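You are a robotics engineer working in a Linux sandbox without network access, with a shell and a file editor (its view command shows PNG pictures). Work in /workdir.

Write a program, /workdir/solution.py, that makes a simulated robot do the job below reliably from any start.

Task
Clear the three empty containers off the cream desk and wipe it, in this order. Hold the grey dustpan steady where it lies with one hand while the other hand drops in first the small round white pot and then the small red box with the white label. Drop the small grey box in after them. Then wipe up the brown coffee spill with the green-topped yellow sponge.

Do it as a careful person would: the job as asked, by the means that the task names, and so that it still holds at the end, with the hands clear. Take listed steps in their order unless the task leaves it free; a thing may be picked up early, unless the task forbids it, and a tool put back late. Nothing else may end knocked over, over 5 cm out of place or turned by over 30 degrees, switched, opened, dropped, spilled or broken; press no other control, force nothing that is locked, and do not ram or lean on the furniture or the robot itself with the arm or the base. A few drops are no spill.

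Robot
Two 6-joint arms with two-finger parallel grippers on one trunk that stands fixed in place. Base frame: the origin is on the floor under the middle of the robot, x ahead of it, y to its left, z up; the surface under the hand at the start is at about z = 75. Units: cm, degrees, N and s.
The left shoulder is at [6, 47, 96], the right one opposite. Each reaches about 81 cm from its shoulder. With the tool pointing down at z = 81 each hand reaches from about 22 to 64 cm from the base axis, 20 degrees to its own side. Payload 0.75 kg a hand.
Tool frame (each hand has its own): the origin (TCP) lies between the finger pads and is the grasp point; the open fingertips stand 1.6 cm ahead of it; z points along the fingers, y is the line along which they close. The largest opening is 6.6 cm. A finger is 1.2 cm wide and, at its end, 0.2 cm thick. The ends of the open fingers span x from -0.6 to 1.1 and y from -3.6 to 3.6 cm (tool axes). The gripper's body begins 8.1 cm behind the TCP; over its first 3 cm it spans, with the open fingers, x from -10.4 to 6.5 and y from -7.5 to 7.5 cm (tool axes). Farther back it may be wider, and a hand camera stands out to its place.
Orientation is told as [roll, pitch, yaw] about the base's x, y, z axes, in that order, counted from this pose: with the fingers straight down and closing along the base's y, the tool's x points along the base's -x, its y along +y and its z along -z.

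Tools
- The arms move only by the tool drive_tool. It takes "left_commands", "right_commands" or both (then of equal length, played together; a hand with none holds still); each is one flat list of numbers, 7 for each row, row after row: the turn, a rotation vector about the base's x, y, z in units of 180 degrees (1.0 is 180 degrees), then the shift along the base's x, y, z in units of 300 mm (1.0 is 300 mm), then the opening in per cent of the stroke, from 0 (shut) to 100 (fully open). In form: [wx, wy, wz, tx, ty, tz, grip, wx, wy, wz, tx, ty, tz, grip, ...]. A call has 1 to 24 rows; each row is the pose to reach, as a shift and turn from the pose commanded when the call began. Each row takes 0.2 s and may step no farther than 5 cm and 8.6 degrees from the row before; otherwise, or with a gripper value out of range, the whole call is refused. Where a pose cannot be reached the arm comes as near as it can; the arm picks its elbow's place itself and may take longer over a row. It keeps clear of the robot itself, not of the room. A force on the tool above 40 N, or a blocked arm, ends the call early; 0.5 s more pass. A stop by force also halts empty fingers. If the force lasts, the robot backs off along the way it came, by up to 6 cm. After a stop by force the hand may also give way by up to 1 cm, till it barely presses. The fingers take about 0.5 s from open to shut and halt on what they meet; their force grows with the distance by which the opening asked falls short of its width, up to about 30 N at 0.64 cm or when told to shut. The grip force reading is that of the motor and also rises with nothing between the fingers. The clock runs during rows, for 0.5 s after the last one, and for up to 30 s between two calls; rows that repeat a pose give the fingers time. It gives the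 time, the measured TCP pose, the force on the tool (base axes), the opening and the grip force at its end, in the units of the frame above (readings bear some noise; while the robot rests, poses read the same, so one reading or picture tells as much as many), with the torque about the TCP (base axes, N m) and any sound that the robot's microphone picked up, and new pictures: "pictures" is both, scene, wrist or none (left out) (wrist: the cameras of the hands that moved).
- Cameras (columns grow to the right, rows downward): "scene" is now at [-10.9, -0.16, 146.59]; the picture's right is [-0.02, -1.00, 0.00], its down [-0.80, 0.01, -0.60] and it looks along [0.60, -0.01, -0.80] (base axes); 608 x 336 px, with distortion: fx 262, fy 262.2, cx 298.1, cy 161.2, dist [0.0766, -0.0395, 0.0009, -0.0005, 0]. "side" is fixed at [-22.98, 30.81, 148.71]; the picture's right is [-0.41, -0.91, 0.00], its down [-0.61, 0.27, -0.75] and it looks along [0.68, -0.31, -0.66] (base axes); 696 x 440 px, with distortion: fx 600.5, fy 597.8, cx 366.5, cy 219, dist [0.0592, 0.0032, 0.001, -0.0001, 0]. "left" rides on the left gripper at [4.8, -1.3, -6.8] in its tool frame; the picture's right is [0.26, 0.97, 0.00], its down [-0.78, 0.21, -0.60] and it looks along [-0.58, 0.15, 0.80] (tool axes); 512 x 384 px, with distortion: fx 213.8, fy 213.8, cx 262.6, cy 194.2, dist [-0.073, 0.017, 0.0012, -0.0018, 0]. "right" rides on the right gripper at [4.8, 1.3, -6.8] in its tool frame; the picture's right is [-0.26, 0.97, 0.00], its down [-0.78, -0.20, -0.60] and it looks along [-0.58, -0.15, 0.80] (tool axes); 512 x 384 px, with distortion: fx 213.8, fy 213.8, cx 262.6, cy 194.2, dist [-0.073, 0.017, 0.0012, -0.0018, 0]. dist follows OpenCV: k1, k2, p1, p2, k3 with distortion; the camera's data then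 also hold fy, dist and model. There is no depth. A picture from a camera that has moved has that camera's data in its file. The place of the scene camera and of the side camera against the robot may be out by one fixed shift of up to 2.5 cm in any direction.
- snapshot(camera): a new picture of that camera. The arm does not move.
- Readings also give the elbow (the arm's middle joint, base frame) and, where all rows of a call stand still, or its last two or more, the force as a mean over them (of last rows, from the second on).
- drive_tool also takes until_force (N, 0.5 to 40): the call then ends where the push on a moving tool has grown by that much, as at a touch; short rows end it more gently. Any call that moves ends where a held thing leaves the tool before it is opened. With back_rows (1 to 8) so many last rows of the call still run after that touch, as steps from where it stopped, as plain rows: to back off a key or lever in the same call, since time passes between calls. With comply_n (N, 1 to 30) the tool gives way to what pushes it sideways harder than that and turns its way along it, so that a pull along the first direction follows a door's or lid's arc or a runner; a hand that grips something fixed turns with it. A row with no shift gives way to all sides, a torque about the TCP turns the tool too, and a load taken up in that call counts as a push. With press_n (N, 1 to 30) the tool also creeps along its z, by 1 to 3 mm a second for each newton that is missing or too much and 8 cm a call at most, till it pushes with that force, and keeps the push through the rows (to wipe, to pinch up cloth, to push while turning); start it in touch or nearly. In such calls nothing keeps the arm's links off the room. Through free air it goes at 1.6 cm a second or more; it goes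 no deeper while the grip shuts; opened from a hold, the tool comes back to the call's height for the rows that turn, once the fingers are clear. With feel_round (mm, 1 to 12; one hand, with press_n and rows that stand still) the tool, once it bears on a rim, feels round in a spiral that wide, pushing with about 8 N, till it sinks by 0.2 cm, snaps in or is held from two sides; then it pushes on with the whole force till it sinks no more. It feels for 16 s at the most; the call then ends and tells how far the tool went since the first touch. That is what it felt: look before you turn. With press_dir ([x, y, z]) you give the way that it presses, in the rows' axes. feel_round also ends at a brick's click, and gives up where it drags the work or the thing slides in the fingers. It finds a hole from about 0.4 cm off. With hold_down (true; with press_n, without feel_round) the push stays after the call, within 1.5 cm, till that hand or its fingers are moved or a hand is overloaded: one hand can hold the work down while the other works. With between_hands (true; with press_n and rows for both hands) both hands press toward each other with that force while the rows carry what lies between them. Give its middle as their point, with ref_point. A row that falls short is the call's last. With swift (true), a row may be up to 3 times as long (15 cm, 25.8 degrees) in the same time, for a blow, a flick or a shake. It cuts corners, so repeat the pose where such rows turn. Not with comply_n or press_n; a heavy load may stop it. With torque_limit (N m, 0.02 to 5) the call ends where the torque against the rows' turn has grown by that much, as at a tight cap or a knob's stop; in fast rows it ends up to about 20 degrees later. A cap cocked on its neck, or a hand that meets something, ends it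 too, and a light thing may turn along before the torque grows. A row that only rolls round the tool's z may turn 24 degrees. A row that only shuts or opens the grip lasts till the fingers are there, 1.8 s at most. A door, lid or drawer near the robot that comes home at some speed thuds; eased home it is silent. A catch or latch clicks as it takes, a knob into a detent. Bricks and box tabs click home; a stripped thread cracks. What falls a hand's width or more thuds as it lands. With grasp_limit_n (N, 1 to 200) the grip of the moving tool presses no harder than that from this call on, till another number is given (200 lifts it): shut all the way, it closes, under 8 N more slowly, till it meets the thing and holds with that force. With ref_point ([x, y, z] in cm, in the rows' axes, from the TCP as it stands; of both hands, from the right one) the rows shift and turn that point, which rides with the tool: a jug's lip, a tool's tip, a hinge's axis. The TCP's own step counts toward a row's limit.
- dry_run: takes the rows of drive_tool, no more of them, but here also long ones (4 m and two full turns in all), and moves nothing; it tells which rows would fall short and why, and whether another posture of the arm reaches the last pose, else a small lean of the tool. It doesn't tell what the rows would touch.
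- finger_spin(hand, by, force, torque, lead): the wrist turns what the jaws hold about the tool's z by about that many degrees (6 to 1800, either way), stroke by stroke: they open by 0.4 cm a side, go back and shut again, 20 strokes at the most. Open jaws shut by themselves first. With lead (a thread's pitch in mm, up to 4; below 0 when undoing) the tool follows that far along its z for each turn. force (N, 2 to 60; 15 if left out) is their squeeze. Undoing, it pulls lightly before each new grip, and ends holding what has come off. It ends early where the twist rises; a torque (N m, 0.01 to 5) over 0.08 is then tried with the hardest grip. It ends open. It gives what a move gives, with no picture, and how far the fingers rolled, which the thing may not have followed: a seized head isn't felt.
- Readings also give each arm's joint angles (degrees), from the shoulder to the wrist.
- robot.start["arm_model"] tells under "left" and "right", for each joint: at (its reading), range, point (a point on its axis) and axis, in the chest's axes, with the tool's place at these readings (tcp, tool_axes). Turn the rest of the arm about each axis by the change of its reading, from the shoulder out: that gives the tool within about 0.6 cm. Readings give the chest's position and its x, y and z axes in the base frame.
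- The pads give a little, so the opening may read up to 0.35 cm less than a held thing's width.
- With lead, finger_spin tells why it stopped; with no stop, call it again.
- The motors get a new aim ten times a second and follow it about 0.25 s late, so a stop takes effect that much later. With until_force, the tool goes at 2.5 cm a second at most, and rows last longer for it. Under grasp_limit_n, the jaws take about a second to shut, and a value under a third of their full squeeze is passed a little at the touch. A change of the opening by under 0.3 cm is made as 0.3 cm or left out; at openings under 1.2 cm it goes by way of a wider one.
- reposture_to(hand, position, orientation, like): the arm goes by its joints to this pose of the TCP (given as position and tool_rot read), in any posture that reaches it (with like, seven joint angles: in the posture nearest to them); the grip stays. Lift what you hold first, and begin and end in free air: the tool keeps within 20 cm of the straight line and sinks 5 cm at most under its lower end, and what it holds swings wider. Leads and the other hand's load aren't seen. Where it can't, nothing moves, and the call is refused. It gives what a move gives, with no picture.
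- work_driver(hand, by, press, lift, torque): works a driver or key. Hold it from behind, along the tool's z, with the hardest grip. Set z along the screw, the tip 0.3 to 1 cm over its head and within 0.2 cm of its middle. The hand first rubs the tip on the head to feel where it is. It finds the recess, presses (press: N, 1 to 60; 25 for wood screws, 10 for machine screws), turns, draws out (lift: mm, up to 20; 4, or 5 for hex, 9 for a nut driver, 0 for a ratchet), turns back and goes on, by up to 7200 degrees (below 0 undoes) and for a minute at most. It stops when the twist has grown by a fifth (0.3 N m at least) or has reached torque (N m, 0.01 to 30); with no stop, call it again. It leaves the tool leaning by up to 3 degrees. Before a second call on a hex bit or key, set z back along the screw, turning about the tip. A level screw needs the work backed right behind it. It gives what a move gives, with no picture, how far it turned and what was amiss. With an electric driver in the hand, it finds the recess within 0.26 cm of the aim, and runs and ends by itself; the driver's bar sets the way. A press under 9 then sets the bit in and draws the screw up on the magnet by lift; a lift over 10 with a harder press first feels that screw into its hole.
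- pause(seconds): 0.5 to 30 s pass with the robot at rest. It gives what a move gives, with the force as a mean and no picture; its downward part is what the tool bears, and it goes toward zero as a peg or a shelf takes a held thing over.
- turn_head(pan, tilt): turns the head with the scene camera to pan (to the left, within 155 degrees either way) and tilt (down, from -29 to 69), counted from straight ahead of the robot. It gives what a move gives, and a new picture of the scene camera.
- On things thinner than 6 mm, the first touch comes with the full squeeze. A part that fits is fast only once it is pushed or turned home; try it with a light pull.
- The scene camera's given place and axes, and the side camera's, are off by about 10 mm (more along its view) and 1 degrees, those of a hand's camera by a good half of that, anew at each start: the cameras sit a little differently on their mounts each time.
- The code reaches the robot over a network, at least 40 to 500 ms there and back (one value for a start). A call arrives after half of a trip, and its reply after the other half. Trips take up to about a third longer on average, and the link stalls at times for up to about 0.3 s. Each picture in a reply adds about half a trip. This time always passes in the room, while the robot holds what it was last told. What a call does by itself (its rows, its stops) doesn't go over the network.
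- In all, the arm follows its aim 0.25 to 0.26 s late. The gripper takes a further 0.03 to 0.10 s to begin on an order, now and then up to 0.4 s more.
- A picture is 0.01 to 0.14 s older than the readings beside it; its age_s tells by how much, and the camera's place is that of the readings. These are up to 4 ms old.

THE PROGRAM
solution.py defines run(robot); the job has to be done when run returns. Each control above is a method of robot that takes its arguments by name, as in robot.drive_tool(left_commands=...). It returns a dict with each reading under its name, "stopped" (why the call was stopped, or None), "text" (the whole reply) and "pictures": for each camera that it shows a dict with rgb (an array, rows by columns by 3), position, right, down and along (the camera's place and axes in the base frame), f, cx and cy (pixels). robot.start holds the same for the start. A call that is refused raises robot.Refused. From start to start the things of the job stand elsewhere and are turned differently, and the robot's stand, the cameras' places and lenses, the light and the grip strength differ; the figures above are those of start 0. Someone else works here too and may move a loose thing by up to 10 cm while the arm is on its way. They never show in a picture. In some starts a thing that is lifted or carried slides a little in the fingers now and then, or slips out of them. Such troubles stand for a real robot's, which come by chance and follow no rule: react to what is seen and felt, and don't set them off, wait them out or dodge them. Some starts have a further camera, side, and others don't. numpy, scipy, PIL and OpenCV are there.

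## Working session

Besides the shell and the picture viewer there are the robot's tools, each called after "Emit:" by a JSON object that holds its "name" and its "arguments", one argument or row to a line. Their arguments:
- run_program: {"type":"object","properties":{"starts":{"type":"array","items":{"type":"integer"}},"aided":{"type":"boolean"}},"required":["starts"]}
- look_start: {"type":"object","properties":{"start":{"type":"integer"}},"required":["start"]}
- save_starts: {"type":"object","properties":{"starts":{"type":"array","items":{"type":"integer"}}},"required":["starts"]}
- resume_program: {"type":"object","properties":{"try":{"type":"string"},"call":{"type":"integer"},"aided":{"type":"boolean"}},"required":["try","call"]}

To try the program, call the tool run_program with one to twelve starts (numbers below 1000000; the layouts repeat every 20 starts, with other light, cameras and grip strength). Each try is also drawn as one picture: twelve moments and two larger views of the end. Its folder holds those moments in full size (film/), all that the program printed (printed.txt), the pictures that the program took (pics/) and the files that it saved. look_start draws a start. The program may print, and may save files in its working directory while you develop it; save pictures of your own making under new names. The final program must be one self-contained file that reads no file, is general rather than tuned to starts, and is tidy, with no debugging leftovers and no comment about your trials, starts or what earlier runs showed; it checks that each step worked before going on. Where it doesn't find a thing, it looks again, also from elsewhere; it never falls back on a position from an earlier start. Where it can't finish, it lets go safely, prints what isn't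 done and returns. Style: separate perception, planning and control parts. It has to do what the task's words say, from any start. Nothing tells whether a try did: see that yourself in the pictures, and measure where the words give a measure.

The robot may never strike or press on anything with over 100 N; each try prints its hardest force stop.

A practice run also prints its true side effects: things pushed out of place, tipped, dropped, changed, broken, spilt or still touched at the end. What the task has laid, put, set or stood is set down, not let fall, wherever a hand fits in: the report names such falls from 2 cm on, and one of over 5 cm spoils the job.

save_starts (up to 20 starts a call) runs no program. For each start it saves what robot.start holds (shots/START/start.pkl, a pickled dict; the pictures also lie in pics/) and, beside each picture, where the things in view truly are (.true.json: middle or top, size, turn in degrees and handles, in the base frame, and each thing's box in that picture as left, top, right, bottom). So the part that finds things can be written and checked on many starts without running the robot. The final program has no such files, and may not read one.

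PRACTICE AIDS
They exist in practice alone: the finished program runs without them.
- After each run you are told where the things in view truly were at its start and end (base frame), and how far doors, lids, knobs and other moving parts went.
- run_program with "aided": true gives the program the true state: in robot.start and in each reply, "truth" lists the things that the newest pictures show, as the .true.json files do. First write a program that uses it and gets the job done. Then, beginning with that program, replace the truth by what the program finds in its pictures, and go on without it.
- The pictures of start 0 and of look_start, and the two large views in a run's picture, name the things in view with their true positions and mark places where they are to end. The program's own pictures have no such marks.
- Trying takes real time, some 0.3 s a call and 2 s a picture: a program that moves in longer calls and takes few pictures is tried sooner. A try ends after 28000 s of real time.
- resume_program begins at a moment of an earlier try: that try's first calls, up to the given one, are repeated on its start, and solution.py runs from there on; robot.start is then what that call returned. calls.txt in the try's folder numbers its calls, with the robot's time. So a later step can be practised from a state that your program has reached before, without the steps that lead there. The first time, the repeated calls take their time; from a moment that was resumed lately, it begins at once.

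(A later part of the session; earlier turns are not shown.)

```bash
cd /workdir && cat src/4_plan.py src/5_control.py
```

```text
# ======================================================================================
# Planning
# ======================================================================================

SIDES = ("left", "right")
OTHER = dict(zip(SIDES, SIDES[::-1]))
LOOK_DISTANCES = (9.0, 4.5)             # how far short of a grip the hand stops to look
CARRY_LIFT = 9.0
TRAVEL_SAG = 2.0                        # how far the soft arm may hang below a route
FINGER_PLAY = 1.5                       # a thing's width plus this is the least useful opening
ARMS_APART = 2.0


class ArmModel:
    """Kinematics of one arm with the elbow up, and a cover of spheres for its links and gripper."""

    # (distance from the elbow, radius)
    FOREARM = np.array([(0, 5.3), (4, 4.6), (8, 3.6), (11, 2.9), (14, 2.9), (17, 2.9), (20, 3.2),
                        (23, 4.0), (26.5, 4.2), (30, 4.0)])
    # (x, y, z, radius) in the tool frame
    PALM = np.array([(x, y, -9.8, 2.1) for x in (-2.0, 2.0) for y in (-5.6, -2.8, 0, 2.8, 5.6)]
                    + [(0, 0, -13, 3.6), (0, 0, -16.5, 3.8), (-5, 0, -12.3, 2.4), (-8.6, 0, -11.3, 3.4)])
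    # (x, y beyond the finger's inner face, z, radius)
    FINGER = np.array([(0.25, 0.1, 1.15, 0.5), (0.25, 0.25, 0.3, 0.7), (0.15, 0.45, -0.8, 0.95),
                       (0.1, 0.75, -2.3, 1.3), (0, 1.1, -4.2, 1.7), (0, 1.2, -6.5, 1.9)])

    def __init__(self, side, start):
        model = start["arm_model"][side]
        points = np.array(model["point"]) + start["chest position"]
        self.side, self.shoulder = side, points[1]
        self.upper, self.fore = np.linalg.norm(points[3] - points[1]), np.linalg.norm(points[5] - points[3])
        self.hand = np.linalg.norm(np.array(model["tcp"]) - model["point"][5])
        rise, outward = points[3] - points[1], unit((points[5] - points[1])[:2])
        self.crook = np.degrees(np.arctan2(rise[:2] @ outward, rise[2])) - model["at"][1]
        self.lowest_rise = 90 - self.crook - model["range"][1][1]
        y = -1.3 if side == "left" else 1.3
        self.camera = np.array([(4.9, y, -7.2, 1.6), (4.3, y, -9.8, 2.2)])

    def _joints(self, tools):
        """Elbows, wrists, and the upper arm's rise in radians."""
        wrist = tools.p - self.hand * tools.R[..., 2]
        span = wrist - self.shoulder
        length = np.linalg.norm(span, axis=-1)
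        cosine = (self.upper ** 2 + length ** 2 - self.fore ** 2) / (2 * self.upper * length)
        rise = np.arcsin(span[..., 2] / length) + np.arccos(cosine.clip(-1, 1))
        upper = np.cos(rise)[..., None] * unit(span * [1, 1, 0]) + np.sin(rise)[..., None] * UP
        return self.shoulder + self.upper * upper, wrist, rise

    def slack(self, tools):
        """How far each pose is from the end of the arm's range: cm of reach, or eights of degrees."""
        elbow, wrist, rise = self._joints(tools)
        span, forearm = wrist - self.shoulder, unit(wrist - elbow)
        hinge = unit(np.cross(forearm, tools.R[..., 2]))

        def angle(a, b):
            return np.degrees(np.arccos((a * b).sum(axis=-1).clip(-1, 1)))

        pitch = angle(forearm, tools.R[..., 2])
        spare = [np.degrees(rise) - self.lowest_rise, pitch - 12, 124 - pitch,
                 100 - angle(hinge, unit(np.cross(UP, span))), 160 - angle(hinge, tools.R[..., 1])]
        return np.min([self.upper + self.fore - 0.3 - np.linalg.norm(span, axis=-1),
                       np.linalg.norm(span[..., :2], axis=-1) - 12, np.min(spare, axis=0) / 8], axis=0)

    def spheres(self, tools, opening):
        """Centres (poses, spheres, 3) and radii of the cover; the fingers' come last."""
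        elbow, wrist, _ = self._joints(tools)
        upper, side = elbow - self.shoulder, unit(np.cross(UP, wrist - self.shoulder))
        crook = np.radians(self.crook)
        bend = np.cos(crook) * (np.cos(crook) * upper - np.sin(crook) * np.cross(side, upper))
        spread = (np.asarray(opening)[..., None] / 2 * tools.R[..., 1])[..., None, :]
        rigid = np.vstack([self.PALM, self.camera])
        centres = [self.shoulder + np.linspace(0.2, 1, 7)[:, None] * bend[..., None, :],
                   elbow[..., None, :] + self.FOREARM[:, :1] / 30 * (wrist - elbow)[..., None, :],
                   tools.outward(rigid[:, :3]),
                   *(tools.outward(self.FINGER[:, :3] * [1, sign, 1]) + sign * spread for sign in (1, -1))]
        radii = np.r_[np.full(6, 3.0), 5.0, self.FOREARM[:, 1], rigid[:, 3], self.FINGER[:, 3], self.FINGER[:, 3]]
        return np.concatenate(centres, axis=-2), radii

    def coordinates(self, tools):
        """Poses as distance and bearing from the shoulder, height, yaw from that bearing, tilt, lean."""
        reach = tools.p - self.shoulder
        yaw, pitch, lean = Rotation.from_matrix(tools.R @ FINGERS_DOWN).as_euler("ZYX", True).T
        return columns(np.linalg.norm(reach[..., :2], axis=-1), heading(reach), tools.p[..., 2],
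                       wrap(yaw - heading(reach)), -pitch, lean)

    def poses(self, coordinates):
        distance, bearing, z, yaw, tilt, lean = np.asarray(coordinates, float).T
        place = rotated(turn("z", bearing), columns(distance, 0, z)) + self.shoulder * [1, 1, 0]
        return Pose(place, tool_axes(bearing + yaw, tilt, lean))

    def strain(self, tools):
        """A cost for postures far from the one in which the hand works best."""
        _, _, _, yaw, tilt, lean = self.coordinates(tools).T
        return (yaw / 70) ** 2 + 2 * (yaw / 100) ** 6 + ((tilt - 8) / 28) ** 2 + (lean / 30) ** 2


def sphere_gaps(centres, radii, other_centres, other_radii):
    """For each of many covers of spheres, the gap to one other cover."""
    apart = (cdist(centres.reshape(-1, 3), other_centres) - other_radii).min(axis=1)
    return (apart.reshape(centres.shape[:-1]) - radii).min(axis=-1)


def crowding(gaps, comfortable=2.0):
    """A cost that grows as a gap closes, and is infinite once it has."""
    return np.where(gaps > 0, 3.0 * (1 - gaps / comfortable).clip(0) ** 2, np.inf)


@dataclass(frozen=True)
class Solid:
    """A box to keep `margin` away from; `rounding` widens it into an upright cylinder."""
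    pose: Pose
    half: np.ndarray
    margin: float
    rounding: float = 0.0

    @staticmethod
    def spanning(frame, xs, ys, zs, margin, rounding=0.0):
        spans = np.array([xs, ys, zs], float)
        middle = Pose(frame.outward(spans.mean(axis=1)), frame.R)
        return Solid(middle, np.ptp(spans, axis=1) / 2, margin, rounding)

    def distance(self, points):
        x, y, z = np.moveaxis(abs(self.pose.inward(points)) - self.half, -1, 0)
        level = np.hypot(x.clip(0), y.clip(0)) + np.maximum(x, y).clip(max=0) - self.rounding
        return np.hypot(level.clip(0), z.clip(0)) + np.maximum(level, z).clip(max=0) - self.margin

    def gaps(self, centres, radii):
        """For each of many covers of spheres, the gap to this solid; those far off aren't looked into."""
        middles, spread = centres.mean(axis=0), np.linalg.norm(np.ptp(centres, axis=0), axis=-1)
        near = self.distance(middles) - radii - spread < 6
        return (self.distance(centres[:, near]) - radii[near]).min(axis=1, initial=6.0)


# Fixed furniture as x, y and z spans, measured from the desk's near left corner.
FURNITURE = {
    "instruments": ((9, 70), (17, 70), (0, 33)),
    "tray on the instruments": ((22, 70), (17, 70), (33, 40)),
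    "keyboard": ((45.5, 58), (-41, -3), (0, 1.8)),
    "shelf post": ((42.5, 45), (-46, -43.5), (0, 55)),
    "mouse": ((41, 52), (-57, -50), (0, 4)),
    "computer": ((25.3, 66), (-79, -62.4), (0, 35.3)),
    "shelf": ((39.5, 70), (-61, 15), (38.5, 65)),
}
ROBOT_TABLE = Solid.spanning(Pose.flat(0, 0, 0), (-40, 17.5), (-70, 70), (-20, 8.3), 0.0)


def solids_of(name, shape, frame):
    length, width, height = shape.size
    if name == BOTTLE:
        return [Solid.spanning(frame, (0, 0), (0, 0), zs, 1.0, radius)
                for zs, radius in (((0, 12), 3.75), ((12, 18), 2.8), ((18, 24), 5.0))]
    if name == PAN:
        slope = np.degrees(np.arctan2(PAN_WALL_HEIGHT, PAN_LIP - PAN_WALL_KINK))
        taper = frame @ Pose(np.array([PAN_WALL_KINK, 0, PAN_WALL_HEIGHT]), turn("y", slope))
        walls = [Solid.spanning(frame, (PAN_BACK, PAN_BACK + 1.3), (-PAN_HALF_WIDTH, PAN_HALF_WIDTH),
                                (0, PAN_WALL_HEIGHT), 0.4)]
        for sign in (1, -1):
            ys = (sign * (PAN_HALF_WIDTH - 0.3), sign * PAN_HALF_WIDTH)
            walls += [Solid.spanning(frame, (PAN_BACK, PAN_WALL_KINK), ys, (0, PAN_WALL_HEIGHT), 0.4),
                      Solid.spanning(taper, (0, 16.8), ys, (-5, 0), 0.4)]
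        return walls + [Solid.spanning(frame, (-PAN_LIP, PAN_BACK), (-1.1, 1.1), (3.1, 6.3), 0.3)]
    if not shape.period:
        return [Solid.spanning(frame, (0, 0), (0, 0), (0, height), 0.3, width / 2)]
    return [Solid.spanning(frame, (-length / 2, length / 2), (-width / 2, width / 2), (0, height), 0.3)]


def underside(shape):
    """Points round the rim of a shape's bottom."""
    length, width, _ = shape.size
    if not shape.period:
        return rings((width / 2, 0))[::2]
    xs, ys = (np.linspace(-side / 2, side / 2, int(side / 1.8) + 2) for side in (length, width))
    return np.array([(x, y, 0) for x in xs for y in ys if x in xs[[0, -1]] or y in ys[[0, -1]]])


class Space:
    """The free space round one arm."""

    def __init__(self, arm, calibration, solids, other_arm=None):
        self.arm, self.calibration, self.solids, self.other_arm = arm, calibration, solids, other_arm

    def slack(self, tools):
        return self.arm.slack(self.calibration.as_read(self.arm.side, tools))

    def cover(self, tools, opening, load=None):
        """The spheres of the arm and of the points (tool frame) that it carries."""
        centres, radii = self.arm.spheres(tools, opening)
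        if load is None:
            return centres, radii
        return np.concatenate([centres, tools.outward(load)], axis=1), np.r_[radii, np.full(load.shape[-2], 0.2)]

    def gaps(self, tools, opening, load=None):
        """For each pose, the room (cm) that is left: in reach, over the desk, to each obstacle."""
        read = self.calibration.as_read(self.arm.side, tools)
        as_read, own = self.arm.spheres(read, FULL_OPENING)
        centres, radii = self.cover(tools, opening, load)
        hand, palm = slice(12, len(own)), slice(12, len(own) - 2 * len(self.arm.FINGER))
        gaps = [self.arm.slack(read), (centres[:, palm, 2] - radii[palm]).min(axis=1) - DESK_Z - 0.7,
                2 * np.minimum(*(ROBOT_TABLE.gaps(c[:, hand], own[hand]) for c in (centres, as_read)))]
        gaps += [solid.gaps(centres, radii) for solid in self.solids]
        if self.other_arm is not None:
            gaps.append(sphere_gaps(centres, radii, *self.other_arm) - ARMS_APART)
        return np.stack(gaps, axis=1)

    def costs(self, paths, opening, load=None):
        """For a stack of paths: how cramped and awkward each is; infinite where it can't be taken."""
        costs = np.full(len(paths), np.inf)
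        reached = self.slack(paths[:, -1]) > 0
        if reached.any():
            paths, opening = paths[reached], np.broadcast_to(opening, len(reached))[reached]
            load = load[reached] if np.ndim(load) == 3 else load
            gaps = np.min([self.gaps(paths[:, k], opening, load) for k in range(paths.p.shape[1])], axis=0)
            costs[reached] = crowding(gaps).sum(axis=1) + self.arm.strain(paths[:, -1])
        return costs

    def route(self, start, goal, opening, load=None):
        """Closely spaced poses from start to goal that keep clear even if the arm sags; or None."""
        ends = np.array([self.arm.coordinates(start), self.arm.coordinates(goal)])
        per_step = np.array([2.5, 2.5, 2.5, 5.0, 5.0, 5.0])
        lifts = [np.outer(ends[:, 2].max() + extra - ends[:, 2], [0, 0, 1, 0, 0, 0]) for extra in (0, 3, 6, 10)]
        swerves = np.random.default_rng(0).uniform([-18, -14, 0, 0, -15, 0], [3, 14, 22, 0, 15, 0], (240, 2, 6))
        for detour in [0.0, *lifts, *(swerves * np.linspace(0.2, 1, len(swerves))[:, None, None])]:
            corners = [ends[0], *(ends + detour), ends[1]]
            legs = [np.linspace(a, b, int(np.ceil(abs((b - a) / per_step).max())) + 1)[1:]
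                    for a, b in zip(corners, corners[1:])]
            tools = self.arm.poses(np.vstack([ends[0], *legs]))
            gaps = np.minimum(*(self.gaps(tools.shifted(-sag * UP), opening, load) for sag in (0, TRAVEL_SAG)))
            wanted = np.r_[0.0, 0.0, np.full(gaps.shape[1] - 2, 1.0)]
            for end in (0, -1):
                away = np.linalg.norm(tools.p - tools.p[end], axis=1)[:, None]
                wanted = np.minimum(wanted, gaps[end] - 0.3 + 0.15 * away)
            if (gaps >= wanted).all():
                return tools
        return None


# ---- Ways to grip ----------------------------------------------------------------------

@dataclass(frozen=True)
class Grasp:
    """A way to grip a thing, or a stack of ways."""
    path: Pose                          # tool poses in the thing's frame: two to look from, then to the grip
    held: Pose                          # the thing in the tool frame, once the fingers have squared it up
    width: np.ndarray                   # the opening then
    opening: np.ndarray                 # the opening on the way in
    cost: np.ndarray
    way_out: Pose                       # tool poses in the thing's frame from the grip on, before the hand rises

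    @staticmethod
    def entering(poses, squared, width, opening, cost, way_out=()):
        back = unit(UP - poses[0].R[..., 2])
        path = Pose.stack([poses[0].shifted(distance * back) for distance in LOOK_DISTANCES] + poses)
        return Grasp(path, squared.inverse(), *columns(width, opening, cost).T, Pose.stack([squared, *way_out]))

    def __getitem__(self, index):
        return Grasp(*(part[index] for part in vars(self).values()))

    def __len__(self):
        return len(self.cost)


def now_and_then(rng, count, chance, low, high):
    """Random numbers, most of them zero."""
    return rng.uniform(low, high, count) * (rng.random(count) < chance)


def container_grasps(shape, rng, count=1500):
    """Grips across a container's sides, with the fingertips just clear of the desk."""
    length, width, height = shape.size
    tilt = rng.uniform(-12, 52, count)
    skew, lean, along, across = (now_and_then(rng, count, chance * bool(shape.period), -most, most)
                                 for chance, most in ((0.4, 16), (0.2, 20), (0.4, 1.0), (0.15, 1.0)))
    quarter = rng.integers(4, size=count) if length < 5.3 else 2 * rng.integers(2, size=count)
    yaw = 90.0 * quarter if shape.period else rng.uniform(0, 360, count)
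    side, extent = np.where(quarter % 2, length, width), np.where(quarter % 2, width, length)
    along, across = along * (extent / 2 - 1.3).clip(0), across * (FULL_OPENING - 1.2 - side) / 2
    narrow = (rng.random(count) < 0.3) & (side < 4.2) & (across == 0)
< truncated lines 280-397 >
...pot; the best first."""
        thing, pan, rng = self.world.things[name], self.world.things[PAN].pose, self.rng
        space = self.space(side, other_tool, (name,))
        grasps = self.rated(space, thing, container_grasps(thing.shape, rng))
        if not len(grasps):
            return None
        many, rim, height = 12 * count, underside(thing.shape), thing.shape.size[2]
        chances = np.exp((grasps.cost[0] - grasps.cost) / 2)
        grasps = grasps[rng.choice(len(grasps), many, p=chances / chances.sum())]
        spots = rng.uniform((-2, -10.5, 0), (9.5, 10.5, 0), (many, 3))
        aim = heading(pan.outward(spots) - space.arm.shoulder) - pan.yaw + rng.normal(0, 28, many)
        extra_tilt = now_and_then(rng, many, 0.5, -8, 32 if height < 2.5 else 8)
        R = turn("ZYZ", columns(aim, -extra_tilt, -heading(-grasps.held.R[:, 0])))
        spots[:, 2] = 0.5 + now_and_then(rng, many, 0.5, 0, 3) - (R[:, 2] @ rim.T).min(axis=1)
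        fall = spots[:, 2] + height / 2 * (R[:, 2, 2] - 1)
        costs = (grasps.cost + (1.0 if height < 2.5 else 2.0) * fall + 3 * (fall > 1.7)
                 + (spots[:, 0] - 6).clip(0) ** 2 / 5)
        ways = Transfer(grasps, Pose(spots + PAN_FLOOR * UP, R), costs)
        ways = ways[np.flatnonzero((space.slack(ways.release(pan)) > 0) & (fall < 3.8))[:count]]
        if not len(ways):
            return None
        tools = ways.release(pan)
        costs = ways.cost + space.costs(Pose.stack([tools.shifted(lift * UP) for lift in (CARRY_LIFT, 3, 0)]),
                                        ways.grasp.width + FINGER_PLAY, ways.grasp.held.outward(rim))
        order = np.argsort(costs)[:np.isfinite(costs).sum()]
        cells = np.c_[ways.spot.p[order, :2] / 1.5, ways.spot.p[order, 2] / 2, ways.spot.yaw[order] / 60].round()
        order = order[np.sort(np.unique(cells, axis=0, return_index=True)[1])[:90]]
        return replace(ways, cost=costs)[order] if len(order) else None

    def _release_cover(self, side, name, ways, lift=0.0):
        tools = ways.release(self.world.things[PAN].pose).shifted(lift * UP)
        load = ways.grasp.held.outward(underside(self.world.things[name].shape))
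        return self.space(side).cover(tools, ways.grasp.width + FINGER_PLAY, load)

    def _clashes(self, side, name, ways, later_name, later_ways):
        """For each spot of one container, the cost that it adds to each way of a later one."""
        cover = self._release_cover(side, later_name, later_ways)
        spots = self.world.things[PAN].pose @ ways.spot
        shape = self.world.things[name].shape
        return np.array([crowding(solids_of(name, shape, Pose.flat(*p[:2], yaw, DESK_Z + PAN_FLOOR))[0].gaps(*cover))
                         for p, yaw in zip(spots.p, spots.yaw)])

    def _ways_with_room_for_last(self, picker, names):
        """Ways for the first containers, with the cost for each choice of their spots, all following."""
        ways = [self.transfers(picker, None, name) for name in names]
        if any(way is None for way in ways):
            return None, None
        axes = [tuple(k for k in range(len(names)) if k != own) for own in range(len(names))]
        table = sum(np.expand_dims(way.cost, axis) for way, axis in zip(ways, axes))
        if len(names) == 2:
            table = table + self._clashes(picker, names[0], ways[0], names[1], ways[1])
        if GREY_BOX in self.world.unseen:
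            return ways, table
        own, other = (self.transfers(side, None, GREY_BOX) for side in (picker, OTHER[picker]))
        last = np.full(table.shape, 40.0 if other is None else other.cost[0] + 2)
        if own is not None:
            clashes = sum(np.expand_dims(self._clashes(picker, name, way, GREY_BOX, own), axis)
                          for name, way, axis in zip(names, ways, axes))
            last = np.minimum(last, (own.cost + clashes).min(axis=-1))
        return ways, table + last

    def with_pan_held(self, names, holding=None):
        """The plan for the first of these containers, chosen so that the others can follow.

        `holding` is the side and tool pose of a hand that holds the dustpan already.
        """
        pan, plans = self.world.things[PAN], []
        for holder in SIDES if holding is None else holding[:1]:
            picker = OTHER[holder]
            holds = self.rated(self.space(holder, None, (PAN,)), pan, handle_grasps())[:80]
            ways, table = self._ways_with_room_for_last(picker, names) if len(holds) else (None, None)
            if ways is None:
                continue
            releasing = [[self._release_cover(picker, name, way, lift) for lift in (0, CARRY_LIFT)]
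                         for name, way in zip(names, ways)]
            picking = [[self.arms[picker].spheres(self.world.things[name].pose @ way.grasp.path[:, k], FULL_OPENING)
                        for k in (0, -1)] for name, way in zip(names, ways)]
            for hold in holds if holding is None else [None]:
                tool = holding[1] if hold is None else pan.pose @ hold.path[-1]
                cover = self.arms[holder].spheres(tool, 3.0)
                for late in (False, True) if holding is None else (False,):
                    total = table + (0.0 if hold is None else hold.cost + 25 * late)
                    for k in range(len(names)):
                        covers = releasing[k] + ([] if late else picking[k])
                        gaps = np.min([sphere_gaps(*c, *cover) for c in covers], axis=0) - ARMS_APART
                        total = total + crowding(gaps, 4.0).reshape(-1, *[1] * (len(names) - 1 - k))
                    best = np.unravel_index(total.argmin(), total.shape)
                    if np.isfinite(total[best]):
                        plans.append(Plan(picker, ways[0][best[0]], hold, late, total[best]))
        return min(plans, key=lambda plan: plan.cost, default=None)

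    def with_either_hand(self, name):
        ways = {side: self.transfers(side, self.parking(OTHER[side]), name) for side in SIDES}
        plans = [Plan(side, way[0], cost=way.cost[0]) for side, way in ways.items() if way is not None]
        return min(plans, key=lambda plan: plan.cost, default=None)

    def sponge_plan(self):
        """The hand and grasp for wiping. An arm sags as it draws in, so the wrist had best swing outward."""
        sponge, plans = self.world.things[SPONGE], []
        grasps = sponge_grasps(sponge.shape)
        ends = (grasps.path[:, 2], grasps.path[:, -1], grasps.way_out[:, -1])
        wrists = np.array([(sponge.pose @ end).outward([[0, 0, -20.0]])[:, 0] for end in ends])
        for side in SIDES:
            space = self.space(side, self.parking(OTHER[side]), (SPONGE,))
            reaches = np.linalg.norm((wrists - space.arm.shoulder)[..., :2], axis=-1)
            drawing_in = [1.2, 0.4] @ (0.5 - np.diff(reaches, axis=0)).clip(0)
            for grasp in self.rated(space, sponge, replace(grasps, cost=grasps.cost + drawing_in))[:10]:
                lanes = self.lanes(space, grasp.held, self.world.spill, DESK_Z)
                if lanes:
                    plans.append((grasp.cost - sum(map(len, lanes)) / 3, side, grasp))
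        return min(plans, key=lambda plan: plan[0])[1:] if plans else None

    def lanes(self, space, held, stain, level):
        """Lanes across a stain, from near to far: each a stack of tool poses on an arc about the shoulder."""
        offsets = stain - space.arm.shoulder
        distances, bearings = np.linalg.norm(offsets[:, :2], axis=1), heading(offsets)
        middle, spread = (distances.max() + distances.min()) / 2, max(np.ptp(distances) / 2 - 2.0, 1.0)
        per_cm = np.degrees(1 / middle)
        span = np.arange(bearings.min() - 4.5 * per_cm, bearings.max() + 4.5 * per_cm, per_cm)
        load, lanes = held.outward(underside(self.world.things[SPONGE].shape)), []
        for distance in middle + spread * np.array([-1.0, 0.0, 1.0]):
            places = space.arm.poses(columns(distance, span, level, 0, 0, 0)).p
            arc = Pose(places, turn("z", span - heading(-held.R[0]))) @ held.inverse()
            clear = np.isfinite(space.costs(Pose.stack([arc.shifted(4 * UP), arc]), 4.0, load))
            runs = [list(run) for free, run in itertools.groupby(range(len(arc)), clear.__getitem__) if free]
            if max(map(len, runs), default=0) >= 6:
                lanes.append(arc[max(runs, key=len)])
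        return lanes


# ======================================================================================
# Control
# ======================================================================================

class Setback(Exception):
    """A step went wrong; it may be tried again."""


class Link:
    """The robot's latest readings, and the pose and opening that each hand was last told."""

    ROWS_PER_CALL, ROW_CM, ROW_DEGREES = 24, 4.0, 7.0

    def __init__(self, robot):
        self.robot, self.readings = robot, dict(robot.start)
        self.told = {side: self.read(side) for side in SIDES}
        self.told_opening = dict.fromkeys(SIDES, FULL_OPENING)

    def read(self, side):
        return Pose(np.array(self.readings[f"{side}_position"]),
                    turn("xyz", self.readings[f"{side}_tool_rot"]) @ FINGERS_DOWN)

    def picture(self, camera):
        return self.robot.snapshot(camera=camera)["pictures"][camera]

    def head_picture(self, pan, tilt):
        return self.robot.turn_head(pan=pan, tilt=tilt)["pictures"]["scene"]

    def drive(self, side, poses, **options):
        """Command these poses in turn, with more rows between those that lie far apart."""
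        rows = [self.told[side]]
        for pose in poses:
            last = rows[-1]
            length = max(np.linalg.norm(pose.p - last.p) / self.ROW_CM, last.angle_to(pose) / self.ROW_DEGREES)
            rows += [last.towards(pose, share) for share in np.linspace(0, 1, int(length) + 2)[1:]]
        for first in range(1, len(rows), self.ROWS_PER_CALL):
            self._call(side, rows[first:first + self.ROWS_PER_CALL], options)

    def _call(self, side, rows, options):
        origin, grip = self.told[side], 100 * min(self.told_opening[side] / FULL_OPENING, 1.0)
        commands = [float(number) for row in rows
                    for number in (*turn_between(origin.R, row.R) / np.pi, *(row.p - origin.p) / 30, grip)]
        try:
            reply = self.robot.drive_tool(**{f"{side}_commands": commands}, pictures="none", **options)
        except self.robot.Refused as refusal:
            raise Setback(f"a move was refused: {refusal}") from refusal
        self.readings.update(reply)
        self.told[side] = rows[-1]
        if reply["stopped"] or "out of reach" in reply["text"]:
            for reset in SIDES if reply["stopped"] else (side,):
                self.told[reset] = self.read(reset).shifted(0.4 * UP)
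        if reply["stopped"]:
            raise Setback(reply["stopped"])


@dataclass
class Load:
    """A thing in the fingers: how it is held, and where it was taken from."""
    name: str
    grasp: Grasp
    origin: Pose


class Hand:
    """Steers one soft arm by its readings, in true poses.

    Friction leaves the arm above its command on the way down and well below it on the way up,
    so places close to the desk are reached from above and in steps.
    """

    GRIP_FORCE, SPONGE_SQUEEZE = 12.0, 3.6
    TRAVEL_RAISE, RISE_LAG, BLOCKED_LAG = 1.2, 2.3, 2.2

    def __init__(self, side, link, calibration):
        self.side, self.link, self.calibration = side, link, calibration
        self.load = None

    @property
    def tool(self):
        return self.calibration.true_tool(self.side, self.link.read(self.side))

    @property
    def opening(self):
        return self.link.readings[f"{self.side}_opening"]

    @property
    def lag(self):
        """How far the hand stands above its command."""
        return self.link.read(self.side).p[2] - self.link.told[self.side].p[2]

    def travel(self, route):
        aims = self.calibration.as_read(self.side, route).shifted(self.TRAVEL_RAISE * UP)
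        self.link.drive(self.side, [*aims[1:], aims[-1]])

    def raise_command(self, height):
        told = self.link.told[self.side]
        self.link.drive(self.side, [told.shifted(z * UP) for z in np.linspace(0, height, int(height / 2) + 2)[1:]])

    def rise(self, height):
        self.raise_command(max(self.lag + self.RISE_LAG, 0.0) + height)

    def follow(self, start, goals):
        """Move the command in the same way as the goals lie from a start."""
        told, start = self.link.told[self.side], self.calibration.as_read(self.side, start)
        goals = [self.calibration.as_read(self.side, goal) for goal in goals]
        self.link.drive(self.side, [Pose(told.p + goal.p - start.p, goal.R @ start.R.T @ told.R) for goal in goals])

    def step(self, goal):
        """Move the command by what the hand is short of a goal; false if something holds the hand up."""
        self.follow(self.tool, [goal])
        return self.lag < self.BLOCKED_LAG

    def descend(self, start, goal, early_touch=0.0):
        """Come down along the line from start to goal; a touch up to `early_touch` above it will do."""
        length = left = np.linalg.norm(goal.p - start.p)
        free, tries = True, 3
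        while free and tries:
            left = max(left - max(1.2, 0.4 * left), 0.0)
            free = self.step(goal.towards(start, left / length))
            miss = self.tool.p - goal.p
            if left == 0:
                tries = 0 if miss[2] < 0.2 and np.linalg.norm(miss[:2]) < 0.5 else tries - 1
        if not free:
            self.raise_command(1.0)
        if self.tool.p[2] - goal.p[2] > 0.7 + early_touch:
            raise Setback(f"the {self.side} hand met something on its way down")

    def set_opening(self, opening):
        """Move the fingers; a soft thing that yields in them stops a call, so it is made again."""
        self.link.told_opening[self.side] = opening
        for last_try in (False, True):
            try:
                return self.link.drive(self.side, [self.link.told[self.side]] * 3, grasp_limit_n=self.GRIP_FORCE)
            except Setback:
                if last_try:
                    raise

    def grip(self, load):
        self.set_opening(self.SPONGE_SQUEEZE if load.name == SPONGE else 0.0)
        self.load = load
        self.check_grip()

    def let_go(self):
        width, self.load = self.load.grasp.width, None
        self.set_opening(min(width + FINGER_PLAY, FULL_OPENING))

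    @property
    def holds(self):
        """Whether the fingers still feel their load."""
        if self.load.name == SPONGE:
            return self.link.readings[f"{self.side}_grip_force"] > 2.5
        return abs(self.opening - self.load.grasp.width) < 0.8

    def check_grip(self):
        if self.load is not None and not self.holds:
            raise Setback(f"the {self.load.name} is not held")
```

```bash
cd /workdir && cat src/6_job.py
```

```text
# ======================================================================================
# The job
# ======================================================================================

class Stuck(Exception):
    """The job can't go on."""


class Skills:
    """Looking, moving and gripping: perception, planning and control put together."""

    def __init__(self, robot):
        self.link, self.world = Link(robot), World()
        self.arms = {side: ArmModel(side, robot.start) for side in SIDES}
        self.calibration = Calibration({side: arm.shoulder for side, arm in self.arms.items()})
        self.planner = Planner(self.arms, self.calibration, self.world)
        self.hands = {side: Hand(side, self.link, self.calibration) for side in SIDES}

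    # ---- Moving ------------------------------------------------------------------------

    def free_sides(self):
        return [side for side in SIDES if self.hands[side].load is None]

    def space(self, side):
        load = self.hands[side].load
        return self.planner.space(side, self.hands[OTHER[side]].tool, () if load is None else (load.name,))

    def go(self, side, goal):
        """Travel to a pose in free air."""
        hand = self.hands[side]
        rim = hand.load and hand.load.grasp.held.outward(underside(self.world.things[hand.load.name].shape))
        route = self.space(side).route(hand.tool, goal, hand.opening, rim)
        if route is None:
            raise Setback(f"the {side} hand has no clear way")
        hand.travel(route)
        hand.check_grip()

    def park(self, *sides):
        for side in sides:
            parking = self.planner.parking(side)
            if np.linalg.norm(self.hands[side].tool.p - parking.p) > 4:
                self.go(side, parking)

    # ---- Looking -----------------------------------------------------------------------

    def framed(self, view):
        """A view with its camera where it truly is, and the robot and its load hidden."""
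        view.camera, view.hidden = self.calibration.camera(view), np.zeros_like(view.hidden)
        for side, hand in self.hands.items():
            if side != view.source:
                view.hide_spheres(*self.arms[side].spheres(hand.tool, hand.opening))
            elif side in self.calibration.mounts:
                hide_fingers(view, self.calibration.mounts[side], hand.opening)
            if hand.load is not None and hand.load.name != PAN:
                carried = hand.tool @ hand.load.grasp.held
                view.hide(carried.outward(self.world.things[hand.load.name].shape.body[0] * 1.2), 3)
        return view

    def view(self, source):
        tool = None if source == "scene" else self.link.read(source)
        return self.framed(View(self.link.picture(source), source, tool))

    def look_at(self, side, point, distance, twist=0.0):
        """A hand camera's view of a point, or None if the hand can't get a view of it."""
        tool = self.planner.viewpoint(self.space(side), point, distance, twist)
        if tool is None or self.space(side).route(self.hands[side].tool, tool, FULL_OPENING) is None:
            return None
        self.go(side, tool)
        return self.view(side)

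    def views_of(self, *points):
        """Views from ever more places: from the head, then from the free hands over points and the desk."""
        yield self.view("scene")
        self.park(*self.free_sides())
        yield self.view("scene")
        spots = [np.r_[self.world.corner + (x, y), DESK_Z] for y in (-12, -32, -52) for x in (12, 32)]
        for point, twist in [*itertools.product(points, (0, -50, 50)), *itertools.product(spots, (0,))]:
            for side in sorted(self.free_sides(), key=lambda s: abs(self.arms[s].shoulder[1] - point[1])):
                self.park(*(other for other in self.free_sides() if other != side))
                view = self.look_at(side, point, 18, twist)
                if view is not None:
                    yield view
                    break

    def close_up(self, side, name, expected):
        """A thing's pose as a hand near to it sees it, which takes up what is left of that hand's error."""
        view = self.view(side)
        found = self.world.close_up(view, name, expected)
        if found is None:
            self.world.unseen.add(name)
            self.world.update(view)
            raise Setback(f"the {name} is not where it was")
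        return found

    # ---- Gripping ----------------------------------------------------------------------

    def take(self, side, name, grasp):
        """Bring a hand round a thing, looking twice on the way, and grip it."""
        hand, pose, path = self.hands[side], self.world.things[name].pose, grasp.path
        self.go(side, pose @ path[0])
        pose = self.close_up(side, name, pose)
        hand.descend(pose @ path[0], pose @ path[1], early_touch=1.0)
        pose = self.close_up(side, name, pose)
        if grasp.opening < FULL_OPENING:
            hand.set_opening(grasp.opening)
        hand.descend(pose @ path[1], pose @ path[2])
        for tool in path[3:-1]:
            hand.step(pose @ tool)
        if len(path) > 3:
            hand.descend(pose @ path[-2], pose @ path[-1])
        hand.grip(Load(name, grasp, pose))

    def set_down(self, side, tool, height):
        """From this height over a tool pose, lower the load, let it go and draw back."""
        hand = self.hands[side]
        hand.descend(tool.shifted(height * UP), tool, early_touch=1.5)
        hand.check_grip()
        self.withdraw(side)

    def withdraw(self, side):
        hand = self.hands[side]
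        grasp = hand.load.grasp
        resting = hand.tool @ grasp.held
        hand.let_go()
        for tool in grasp.way_out[1:]:
            hand.step(resting @ tool)
        hand.rise(CARRY_LIFT)
        hand.set_opening(FULL_OPENING)

    def put_back(self, side, pose, height=CARRY_LIFT):
        tool = pose @ self.hands[side].load.grasp.held.inverse()
        self.go(side, tool.shifted(height * UP))
        self.set_down(side, tool, height)

    def recover(self):
        """After a setback: note what was lost, put back what is still carried, and get clear of the desk."""
        for side, hand in self.hands.items():
            if hand.load is not None and not hand.holds:
                self.world.lose(hand.load.name, (hand.tool @ hand.load.grasp.held).p)
                hand.load = None
                hand.set_opening(FULL_OPENING)
            if hand.load is not None and hand.load.name == PAN:
                continue
            if hand.tool.p[2] < DESK_Z + CARRY_LIFT + 2:
                hand.rise(DESK_Z + CARRY_LIFT + 3 - hand.tool.p[2])
            if hand.load is None:
                hand.set_opening(FULL_OPENING)
            else:
                self.put_back(side, hand.load.origin)


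class Job(Skills):
    """The steps of the job, each checked before the next."""

    ATTEMPTS = 6
    CALIBRATION_LOOKS = ((26, -40), (15, 0), (20, 35))      # distance and twist
    SPONGE_LIFT, SPONGE_PRESS, STROKES = 4.0, 0.4, 4

    def __init__(self, robot):
        super().__init__(robot)
        self.sponge_home = None

    def steps(self):
        return [("finding the things", self.survey),
                *((f"dropping in the {name}", lambda name=name: self.clear(name)) for name in CONTAINERS),
                ("wiping up the spill", self.wipe)]

    def run(self):
        steps = self.steps()
        for index, (_, step) in enumerate(steps):
            try:
                self.persist(step)
            except Stuck as reason:
                print(f"Not done: {', '.join(title for title, _ in steps[index:])} ({reason}).")
                break
        else:
            print("Done.")
        self.leave()

    def persist(self, step):
        for attempt in range(self.ATTEMPTS):
            try:
                if attempt:
                    self.recover()
                return step()
            except Setback as setback:
                print(f"Setback: {setback}.")
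        raise Stuck("too many setbacks")

    def leave(self):
        """End with the hands empty and clear."""
        for _ in range(3):
            try:
                self.recover()
                self.release_pan()
                return self.park(*SIDES)
            except Setback as setback:
                print(f"Setback: {setback}.")

    # ---- Finding the things ------------------------------------------------------------

    def survey(self):
        world = self.world
        for hand in self.hands.values():
            hand.rise(max(110 - hand.tool.p[2], 0.0))
        self.park(*SIDES)
        for pan, tilt in ((12, 46), (-10, 58), (0, 52))[::-1]:
            scene = self.framed(View(self.link.head_picture(pan, tilt)))
            world.corner = find_desk_corner(scene)
            if world.corner is not None:
                break
        else:
            raise Stuck("the desk can't be seen")
        world.update(scene)
        self.calibrate(scene)
        self.locate(PAN, *CONTAINERS, SPONGE)

    def calibrate(self, scene):
        """Look at the things with each hand from a few places, and make all the views agree."""
        world, views = self.world, [scene]
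        small = [world.things[name].pose.p for name in (*CONTAINERS, SPONGE) if name in world.things]
        targets = {"left": np.mean(small, axis=0) if small else np.r_[world.corner + (20, -20), DESK_Z],
                   "right": (world.things[PAN].pose.outward([3, 0, 0]) if PAN in world.things
                             else np.r_[world.corner + (15, -42), DESK_Z])}
        for side in SIDES:
            looks = [self.look_at(side, targets[side], *look) for look in self.CALIBRATION_LOOKS]
            looks.append(self.look_at(side, targets[OTHER[side]], 18))
            looks = [view for view in looks if view is not None]
            if not looks:
                raise Setback(f"the {side} hand can't get a view of the desk")
            self.calibration.mounts[side] = fit_mount(looks)
            views += looks
            self.park(side)
        for reach in (7.0, 2.0):
            views = [self.framed(view) for view in views]
            sightings = [s for view in views for s in world.sightings_near_known_places(view, reach)]
            if not sightings:
                raise Setback("nothing is seen on the desk")
            poses = self.calibration.adjust(sightings)
            for name, pose in poses.items():
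                world.place(replace(world.things[name], pose=pose))
            scene = self.framed(scene)
            corner = find_desk_corner(scene)
            world.corner = world.corner if corner is None else corner
            world.spill = None
            world.unseen.add(BOTTLE)
            for view in views:
                world.find_unseen(self.framed(view))

    def locate(self, *names):
        """Make sure where these things are, looking from more and more places."""
        known = [self.world.things[name].pose.p for name in names[-1:] if name in self.world.things]
        for view in self.views_of(*known):
            self.world.update(view)
            if not self.world.unseen.intersection(names):
                return
        raise Stuck(f"the {' and the '.join(sorted(self.world.unseen.intersection(names)))} can't be found")

    # ---- The containers ----------------------------------------------------------------

    def holder(self):
        return next((side for side, hand in self.hands.items() if hand.load and hand.load.name == PAN), None)

    def hold_pan(self, side, grasp):
        self.take(side, PAN, grasp)
        self.hands[side].raise_command(0.5)

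    def release_pan(self):
        side = self.holder()
        if side is not None:
            self.withdraw(side)
            self.park(side)

    def plan_for(self, name):
        if name == GREY_BOX:
            return self.planner.with_either_hand(name)
        names = [other for other in (POT, RED_BOX) if other not in self.world.cleared | self.world.unseen]
        side = self.holder()
        if side is not None:
            plan = self.planner.with_pan_held(names, (side, self.hands[side].tool))
            if plan is not None:
                return plan
            self.release_pan()
        return self.planner.with_pan_held(names) or self.planner.with_pan_held(names[:1])

    def clear(self, name):
        """Get one container into the dustpan."""
        world = self.world
        if name == GREY_BOX:
            self.release_pan()
        self.locate(PAN, name)
        if name in world.cleared:
            return
        plan = self.plan_for(name)
        if plan is None:
            raise Stuck(f"no hand can bring the {name} to the dustpan")
        picker, other = plan.picker, OTHER[plan.picker]
        if plan.hold is not None and not plan.hold_late:
            self.park(picker)
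            self.hold_pan(other, plan.hold)
        elif self.holder() is None:
            self.park(other)
        pan = world.things[PAN].pose
        self.take(picker, name, plan.transfer.grasp)
        self.hands[picker].rise(CARRY_LIFT)
        self.go(picker, plan.transfer.release(pan).shifted(CARRY_LIFT * UP))
        if plan.hold_late:
            self.hold_pan(other, plan.hold)
        if self.holder() is None:
            world.notice_moves(self.view("scene"), PAN)
        if PAN in world.unseen or np.linalg.norm(world.things[PAN].pose.p - pan.p) > 1.5:
            raise Setback("the dustpan has been moved")
        self.hands[other].check_grip()
        self.set_down(picker, plan.transfer.release(pan), CARRY_LIFT)
        world.lose(name, (pan @ plan.transfer.spot).p)
        world.update(self.view(picker))
        if name in world.unseen:
            self.locate(name)
        if name not in world.cleared:
            raise Setback(f"the {name} has missed the dustpan")

    # ---- The spill ---------------------------------------------------------------------

    def look_for_stain(self):
        """Look at the spill's place until it is seen in full; notes and returns what is left of it."""
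        world = self.world
        for view in self.views_of(*([] if world.spill is None else [world.spill.mean(axis=0)])):
            if world.update_spill(view):
                return world.stain
        raise Stuck("the spill can't be seen")

    def scrub(self, side, stain):
        hand = self.hands[side]
        level = hand.load.origin.p[2] - self.SPONGE_PRESS
        for lane in self.planner.lanes(self.space(side), hand.load.grasp.held, stain, level):
            above = lane[0].shifted(self.SPONGE_LIFT * UP)
            self.go(side, above)
            hand.descend(above, lane[0], early_touch=1.0)
            there, back = [*lane[2::2], lane[-1], lane[-1]], [*lane[-3::-2], lane[0], lane[0]]
            hand.follow(lane[0], (there + back) * (self.STROKES // 2))
            hand.rise(self.SPONGE_LIFT)
            hand.check_grip()

    def sponge_is_home(self):
        pose, home = self.world.things[SPONGE].pose, self.sponge_home
        return home is None or np.linalg.norm((pose.p - home.p)[:2]) < 3.5 and abs(wrap(pose.yaw - home.yaw, 180)) < 22

    def wipe(self):
        """Wipe until no stain shows, and put the sponge back."""
        for _ in range(self.ATTEMPTS):
            stain = self.look_for_stain()
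            if SPONGE in self.world.unseen:
                self.locate(SPONGE)
            if stain is None and self.sponge_is_home():
                return
            plan = self.planner.sponge_plan()
            if plan is None:
                raise Stuck("no hand can wipe with the sponge")
            side, grasp = plan
            self.park(OTHER[side])
            self.take(side, SPONGE, grasp)
            if self.sponge_home is None:
                self.sponge_home = self.hands[side].load.origin
            self.hands[side].rise(self.SPONGE_LIFT)
            if stain is not None:
                self.scrub(side, stain)
            self.put_back(side, self.sponge_home, self.SPONGE_LIFT + 1)
            self.park(side)
        raise Stuck("the stain stays")


def run(robot):
    Job(robot).run()
```

```bash
cd /workdir && sed -n 275,402p src/4_plan.py; cat dev/t_plan.py; cat dev/ed.py; cat dev/tap.py
```

```text
    quarter = rng.integers(4, size=count) if length < 5.3 else 2 * rng.integers(2, size=count)
    yaw = 90.0 * quarter if shape.period else rng.uniform(0, 360, count)
    side, extent = np.where(quarter % 2, length, width), np.where(quarter % 2, width, length)
    along, across = along * (extent / 2 - 1.3).clip(0), across * (FULL_OPENING - 1.2 - side) / 2
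    narrow = (rng.random(count) < 0.3) & (side < 4.2) & (across == 0)

    def tool(yaw_turned, leaning, sideways, opening):
        R = turn("z", yaw_turned) @ turn("x", leaning) @ tool_axes(0, tilt)
        p = rotated(turn("z", yaw), columns(along, sideways, 0)) - R @ [0.25, 0, TIP_AHEAD - min(1.4, 0.45 * height)]
        lowest = (R[:, 2] @ (FINGERTIP * [1, 0, 1]).T).min(axis=1) - abs(R[:, 2, 1]) * opening / 2
        p[:, 2] = max(0.35, height - 3.4) - lowest
        return Pose(p, R)

    opening = np.where(narrow | (abs(lean) > 8) & (across == 0), side + FINGER_PLAY, FULL_OPENING).clip(max=FULL_OPENING)
    cost = (abs(skew) / 7 + abs(lean) / 5 + 0.7 * abs(along) + 2 * abs(across) + (side - 4.2).clip(0)
            + 1.2 * (opening < FULL_OPENING))
    return Grasp.entering([tool(yaw + skew, lean, across, opening)], tool(yaw, 0 * lean, 0, 0), side, opening, cost)


def handle_grasps():
    x, yaw, tilt, lean = np.array(list(itertools.product(
        (-8.5, -11.5, -14.5), (0, 180), (-25, -12, 0, 15, 30, 45), (-40, -25, -12, 0, 12, 25, 40)))).T
    R = turn("z", yaw) @ turn("x", lean) @ tool_axes(0, tilt)
    tools = Pose(columns(x, 0, handle_height(x)) - R @ [0.2, 0, 0], R)
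    return Grasp.entering([tools], tools, 2.2, FULL_OPENING, ((x + 11) / 5) ** 2 + (lean / 25) ** 2)


def sponge_grasps(shape):
    """The sponge is all but as wide as the open hand. So one finger goes down beside it first,
    the hand leaning, and nudges it along while the hand rights itself and the other finger comes down.
    To leave it, the hand leans again and draws out one finger after the other."""
    _, width, height = shape.size
    yaw, first_in, last_out, tilt = np.array(list(itertools.product((0, 180), (1, -1), (1, -1), (0, 10, 20, 32)))).T

    def tool(side, out, z, lean):
        R = turn("z", yaw) @ turn("x", -side * lean) @ tool_axes(0, tilt)
        tip = rotated(turn("z", yaw), columns(np.tan(np.radians(tilt)), side * (width / 2 + out), z))
        return Pose(tip - rotated(R, columns(0.25, side * FULL_OPENING / 2, TIP_AHEAD)), R)

    bite = height - 0.9
    way_in = [tool(first_in, *step) for step in (
        (0.7, bite, 15), (0.1, bite, 15), (-0.4, bite, 15), (-0.6, bite, 12), (-0.8, bite, 9), (-1.0, bite, 6),
        (-1.15, bite - 0.1, 3), (-1.25, bite - 0.3, 0), (-1.25, 1.2, 0))]
    way_out = [tool(last_out, *step) for step in (
        (0.0, 1.4, 6), (-0.2, 1.6, 12), (-0.4, 1.8, 17), (-0.5, 2.0, 22), (0.3, 2.2, 22), (1.0, 2.4, 22))]
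    squared = tool(first_in, (FULL_OPENING - width) / 2, 1.2, 0)
    return Grasp.entering(way_in, squared, width, FULL_OPENING, tilt / 20, way_out)


@dataclass(frozen=True)
class Transfer:
    """A way to get a container into the dustpan, or a stack of ways."""
    grasp: Grasp
    spot: Pose                          # the container as it is let go, in the dustpan's frame
    cost: np.ndarray

    def __getitem__(self, index):
        return Transfer(self.grasp[index], self.spot[index], self.cost[index])

    def __len__(self):
        return len(self.cost)

    def release(self, pan):
        return pan @ self.spot @ self.grasp.held.inverse()


@dataclass(frozen=True)
class Plan:
    """Which hand moves the next container and how; and how the other hand holds the dustpan."""
    picker: str
    transfer: Transfer
    hold: Grasp = None                  # None: the other hand stays as it is
    hold_late: bool = False             # there's room for the hold only once the container is lifted
    cost: float = 0.0


class Planner:
    """Chooses where to look from, how to grip, and where to let go."""

    def __init__(self, arms, calibration, world):
        self.arms, self.calibration, self.world = arms, calibration, world
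        self.rng = np.random.default_rng(0)

    def space(self, side, other_tool=None, without=()):
        """The room for an arm, the other arm's tool being at a pose, with some things left out."""
        world, solids = self.world, []
        if world.corner is not None:
            solids += [Solid.spanning(Pose.flat(*world.corner, 0), *spans, 1.5) for spans in FURNITURE.values()]
        for name, thing in world.things.items():
            if name not in without:
                solids += solids_of(name, thing.shape, thing.pose)
            elif name == PAN:
                solids += solids_of(name, thing.shape, thing.pose)[:-1]
        other = None if other_tool is None else self.arms[OTHER[side]].spheres(other_tool, 4.0)
        return Space(self.arms[side], self.calibration, solids, other)

    def parking(self, side):
        """High up and drawn in, out of the head camera's way."""
        return self.arms[side].poses((19, -50, 113, 0, 0, 0) if side == "left" else (22, 32, 112, 0, 0, 0))

    @staticmethod
    def viewpoint(space, point, distance, twist=0.0):
        """A tool pose whose camera has a point in clear view, about `distance` ahead of the TCP."""
        yaw, tilt, angle, farther = np.array(list(itertools.product(
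            range(-60, 61, 15), (-12, 0, 15, 30, 45), (12, 20, 32), (0, 3, 6)))).T
        R = tool_axes(heading(point - space.arm.shoulder) + yaw, tilt)
        rays = rotated(turn("y", -angle), columns(0, 0, distance + farther + 7))
        tools = Pose(point - rotated(R, space.arm.camera[0, :3] + rays), R)
        costs = space.costs(Pose.stack([tools.shifted(-(TRAVEL_SAG + 2) * UP), tools]), FULL_OPENING)
        costs += ((yaw - twist) / 20) ** 2 + ((angle - 12) / 12) ** 2 + farther / 3
        return tools[costs.argmin()] if np.isfinite(costs.min()) else None

    @staticmethod
    def rated(space, thing, grasps):
        """The possible ones among some grasps, with their full cost, the best first."""
        paths, ways_out = thing.pose @ grasps.path, thing.pose @ grasps.way_out
        stops = [ways_out[:, k] for k in range(1, ways_out.p.shape[1])] + [paths[:, -1].shifted(CARRY_LIFT * UP)]
        stops += [paths[:, k] for k in range(paths.p.shape[1])]
        costs = grasps.cost + space.costs(Pose.stack(stops), grasps.opening)
        return replace(grasps, cost=costs)[np.argsort(costs)[:np.isfinite(costs).sum()]]

    def transfers(self, side, other_tool, name, count=3000):
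        """Good ways to get a container into the dustpan, each to another spot; the best first."""
        thing, pan, rng = self.world.things[name], self.world.things[PAN].pose, self.rng
        space = self.space(side, other_tool, (name,))
        grasps = self.rated(space, thing, container_grasps(thing.shape, rng))
        if not len(grasps):
            return None
import sys,time; sys.path.insert(0,'/workdir/dev')
from t_scene import *
for f in ('2_calib','3_world','4_plan'): exec(open(f'/workdir/src/{f}.py').read())
def setup(s):
    d,T=load(s); A=alltruth(T); o=offs(T)
    arms={h:ArmModel(h,d) for h in SIDES}; cal=Calibration({h:arms[h].shoulder for h in SIDES}); w=World()
    w.corner=o+[24.5,35.4]
    for n in NM: w.place(Sighting(n,SHAPES[n][0],truthpose(A[NM[n]]),None))
    w.place(Sighting(BOTTLE,SHAPES[BOTTLE][0],Pose.flat(*(o+[40.2,44]),0),None))
    w.spill=np.array([[*(o+[36.9,26.8]+[3*np.cos(a),3*np.sin(a)]),75] for a in np.arange(0,6.3,.3)])
    return w,Planner(arms,cal,w)
def desc(P,h,pose): return np.round(P.arms[h].coordinates(pose)[[0,3,4,5]]).astype(int)
def rl(r): return '!!!NOROUTE' if r is None else len(r)
def one(s):
    w,P=setup(s); holding=None; pan=w.things[PAN].pose; cur={h:P.parking(h) for h in SIDES}; out=f'{s}'
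    for i,n in enumerate(CONTAINERS):
        t0=time.time()
        if i==2: cur[OTHER[k]]=P.parking(OTHER[k])
        pl=P.with_pan_held(CONTAINERS[i:2],holding) if i<2 else P.with_either_hand(n)
        if pl is None and holding and i<2: out+=' regrip'; pl=P.with_pan_held(CONTAINERS[i:2])
        if pl is None: out+=f'\n   {n} !!!NO WAY'; continue
        k=pl.picker; h=OTHER[k]
        if i==2 and k!=k0: cur[h]=P.parking(h)
        k0=k
        if pl.hold is not None:
            ht=pan@pl.hold.path[-1]; holding=(h,ht)
            out+=f' hold {h} {desc(P,h,ht)} x{pl.hold.path[-1].p[0]:.0f} c{pl.hold.cost:.1f} total {pl.cost:.0f} {"LATE" if pl.hold_late else ""} r{rl(P.space(h,P.parking(k)).route(P.parking(h),pan@pl.hold.path[0],6.6))}'
            cur[h]=P.parking(h) if pl.hold_late else ht
        g=pl.transfer.grasp; th=w.things[n]; path=th.pose@g.path; rel=pl.transfer.release(pan)
        r1=P.space(k,cur[h]).route(cur[k],path[0],6.6); r2=P.space(k,cur[h],(n,)).route(path[-1].shifted(9*UP),rel.shifted(9*UP),4,g.held.outward(underside(th.shape)))
        pp=pan@pl.transfer.spot; cur[k]=rel.shifted(9*UP)
        out+=f'\n   {n[:3]} {k[0]} c{g.cost:.1f}+{pl.transfer.cost-g.cost:.1f} {desc(P,k,path[-1])} op{g.opening:.1f} -> {desc(P,k,rel)} {pl.transfer.spot.p.round(1)} {rl(r1)} {rl(r2)} t{time.time()-t0:.0f}'
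        w.place(replace(th,pose=Pose.flat(*pp.p[:2],pp.yaw,75.3))); w.cleared.add(n)
        if pl.hold_late: holding=None
    hh,g=P.sponge_plan() or (None,None)
    if g is None: return out+' !!!NO SPONGE'
    sp=w.things[SPONGE]; path=sp.pose@g.path
    L=P.lanes(P.space('left',P.parking('right'),(SPONGE,)),g.held,w.spill,74.6)
    b=heading(w.spill.mean(0)-P.arms['left'].shoulder)
    return out+f" | spo {hh} c{g.cost:.1f} {desc(P,'left',path[-1])} {rl(P.space('left',P.parking('right')).route(cur['left'],path[0],6.6))} {[int(round(np.radians(heading(l[i].p-P.arms['left'].shoulder)-b)*40)) for l in L for i in(0,-1)]}"
if __name__=='__main__':
    from multiprocessing import Pool
    with Pool(2) as p:
        for o in p.imap(one,[int(a) for a in sys.argv[1:]] or sorted(int(x) for x in os.listdir('shots'))): print(o)
def sub(p,*pairs):
    p='/workdir/src/'+p; s=open(p).read()
    for a,b in pairs:
        assert s.count(a)==1,(p,a,s.count(a)); s=s.replace(a,b)
    open(p,'w').write(s)
def between(p,a,b,new):
    p='/workdir/src/'+p; s=open(p).read(); i=s.index(a); j=s.index(b,i) if b else len(s); open(p,'w').write(s[:i]+new+s[j:])


# ---- dev only ----
import pickle as _pk, traceback as _tb, time as _tm
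_LOG = []
class _Tap:
    def __init__(s, robot):
        s._r = robot; s.start = robot.start; s.Refused = robot.Refused; _LOG.append(('start', {}, robot.start))
    def __getattr__(s, n):
        def f(**kw):
            try: r = getattr(s._r, n)(**kw)
            except s._r.Refused as e:
                _LOG.append((n, kw, {'refused': str(e)})); raise
            _LOG.append((n, kw, r)); return r
        return f
_real_run = run
def run(robot):
    try: _real_run(_Tap(robot))
    except Exception: print(_tb.format_exc()[-1500:])
    finally:
        _pk.dump(_LOG, open('log.pkl', 'wb')); print('calls', len(_LOG), 'cpu', round(_tm.process_time()))
```

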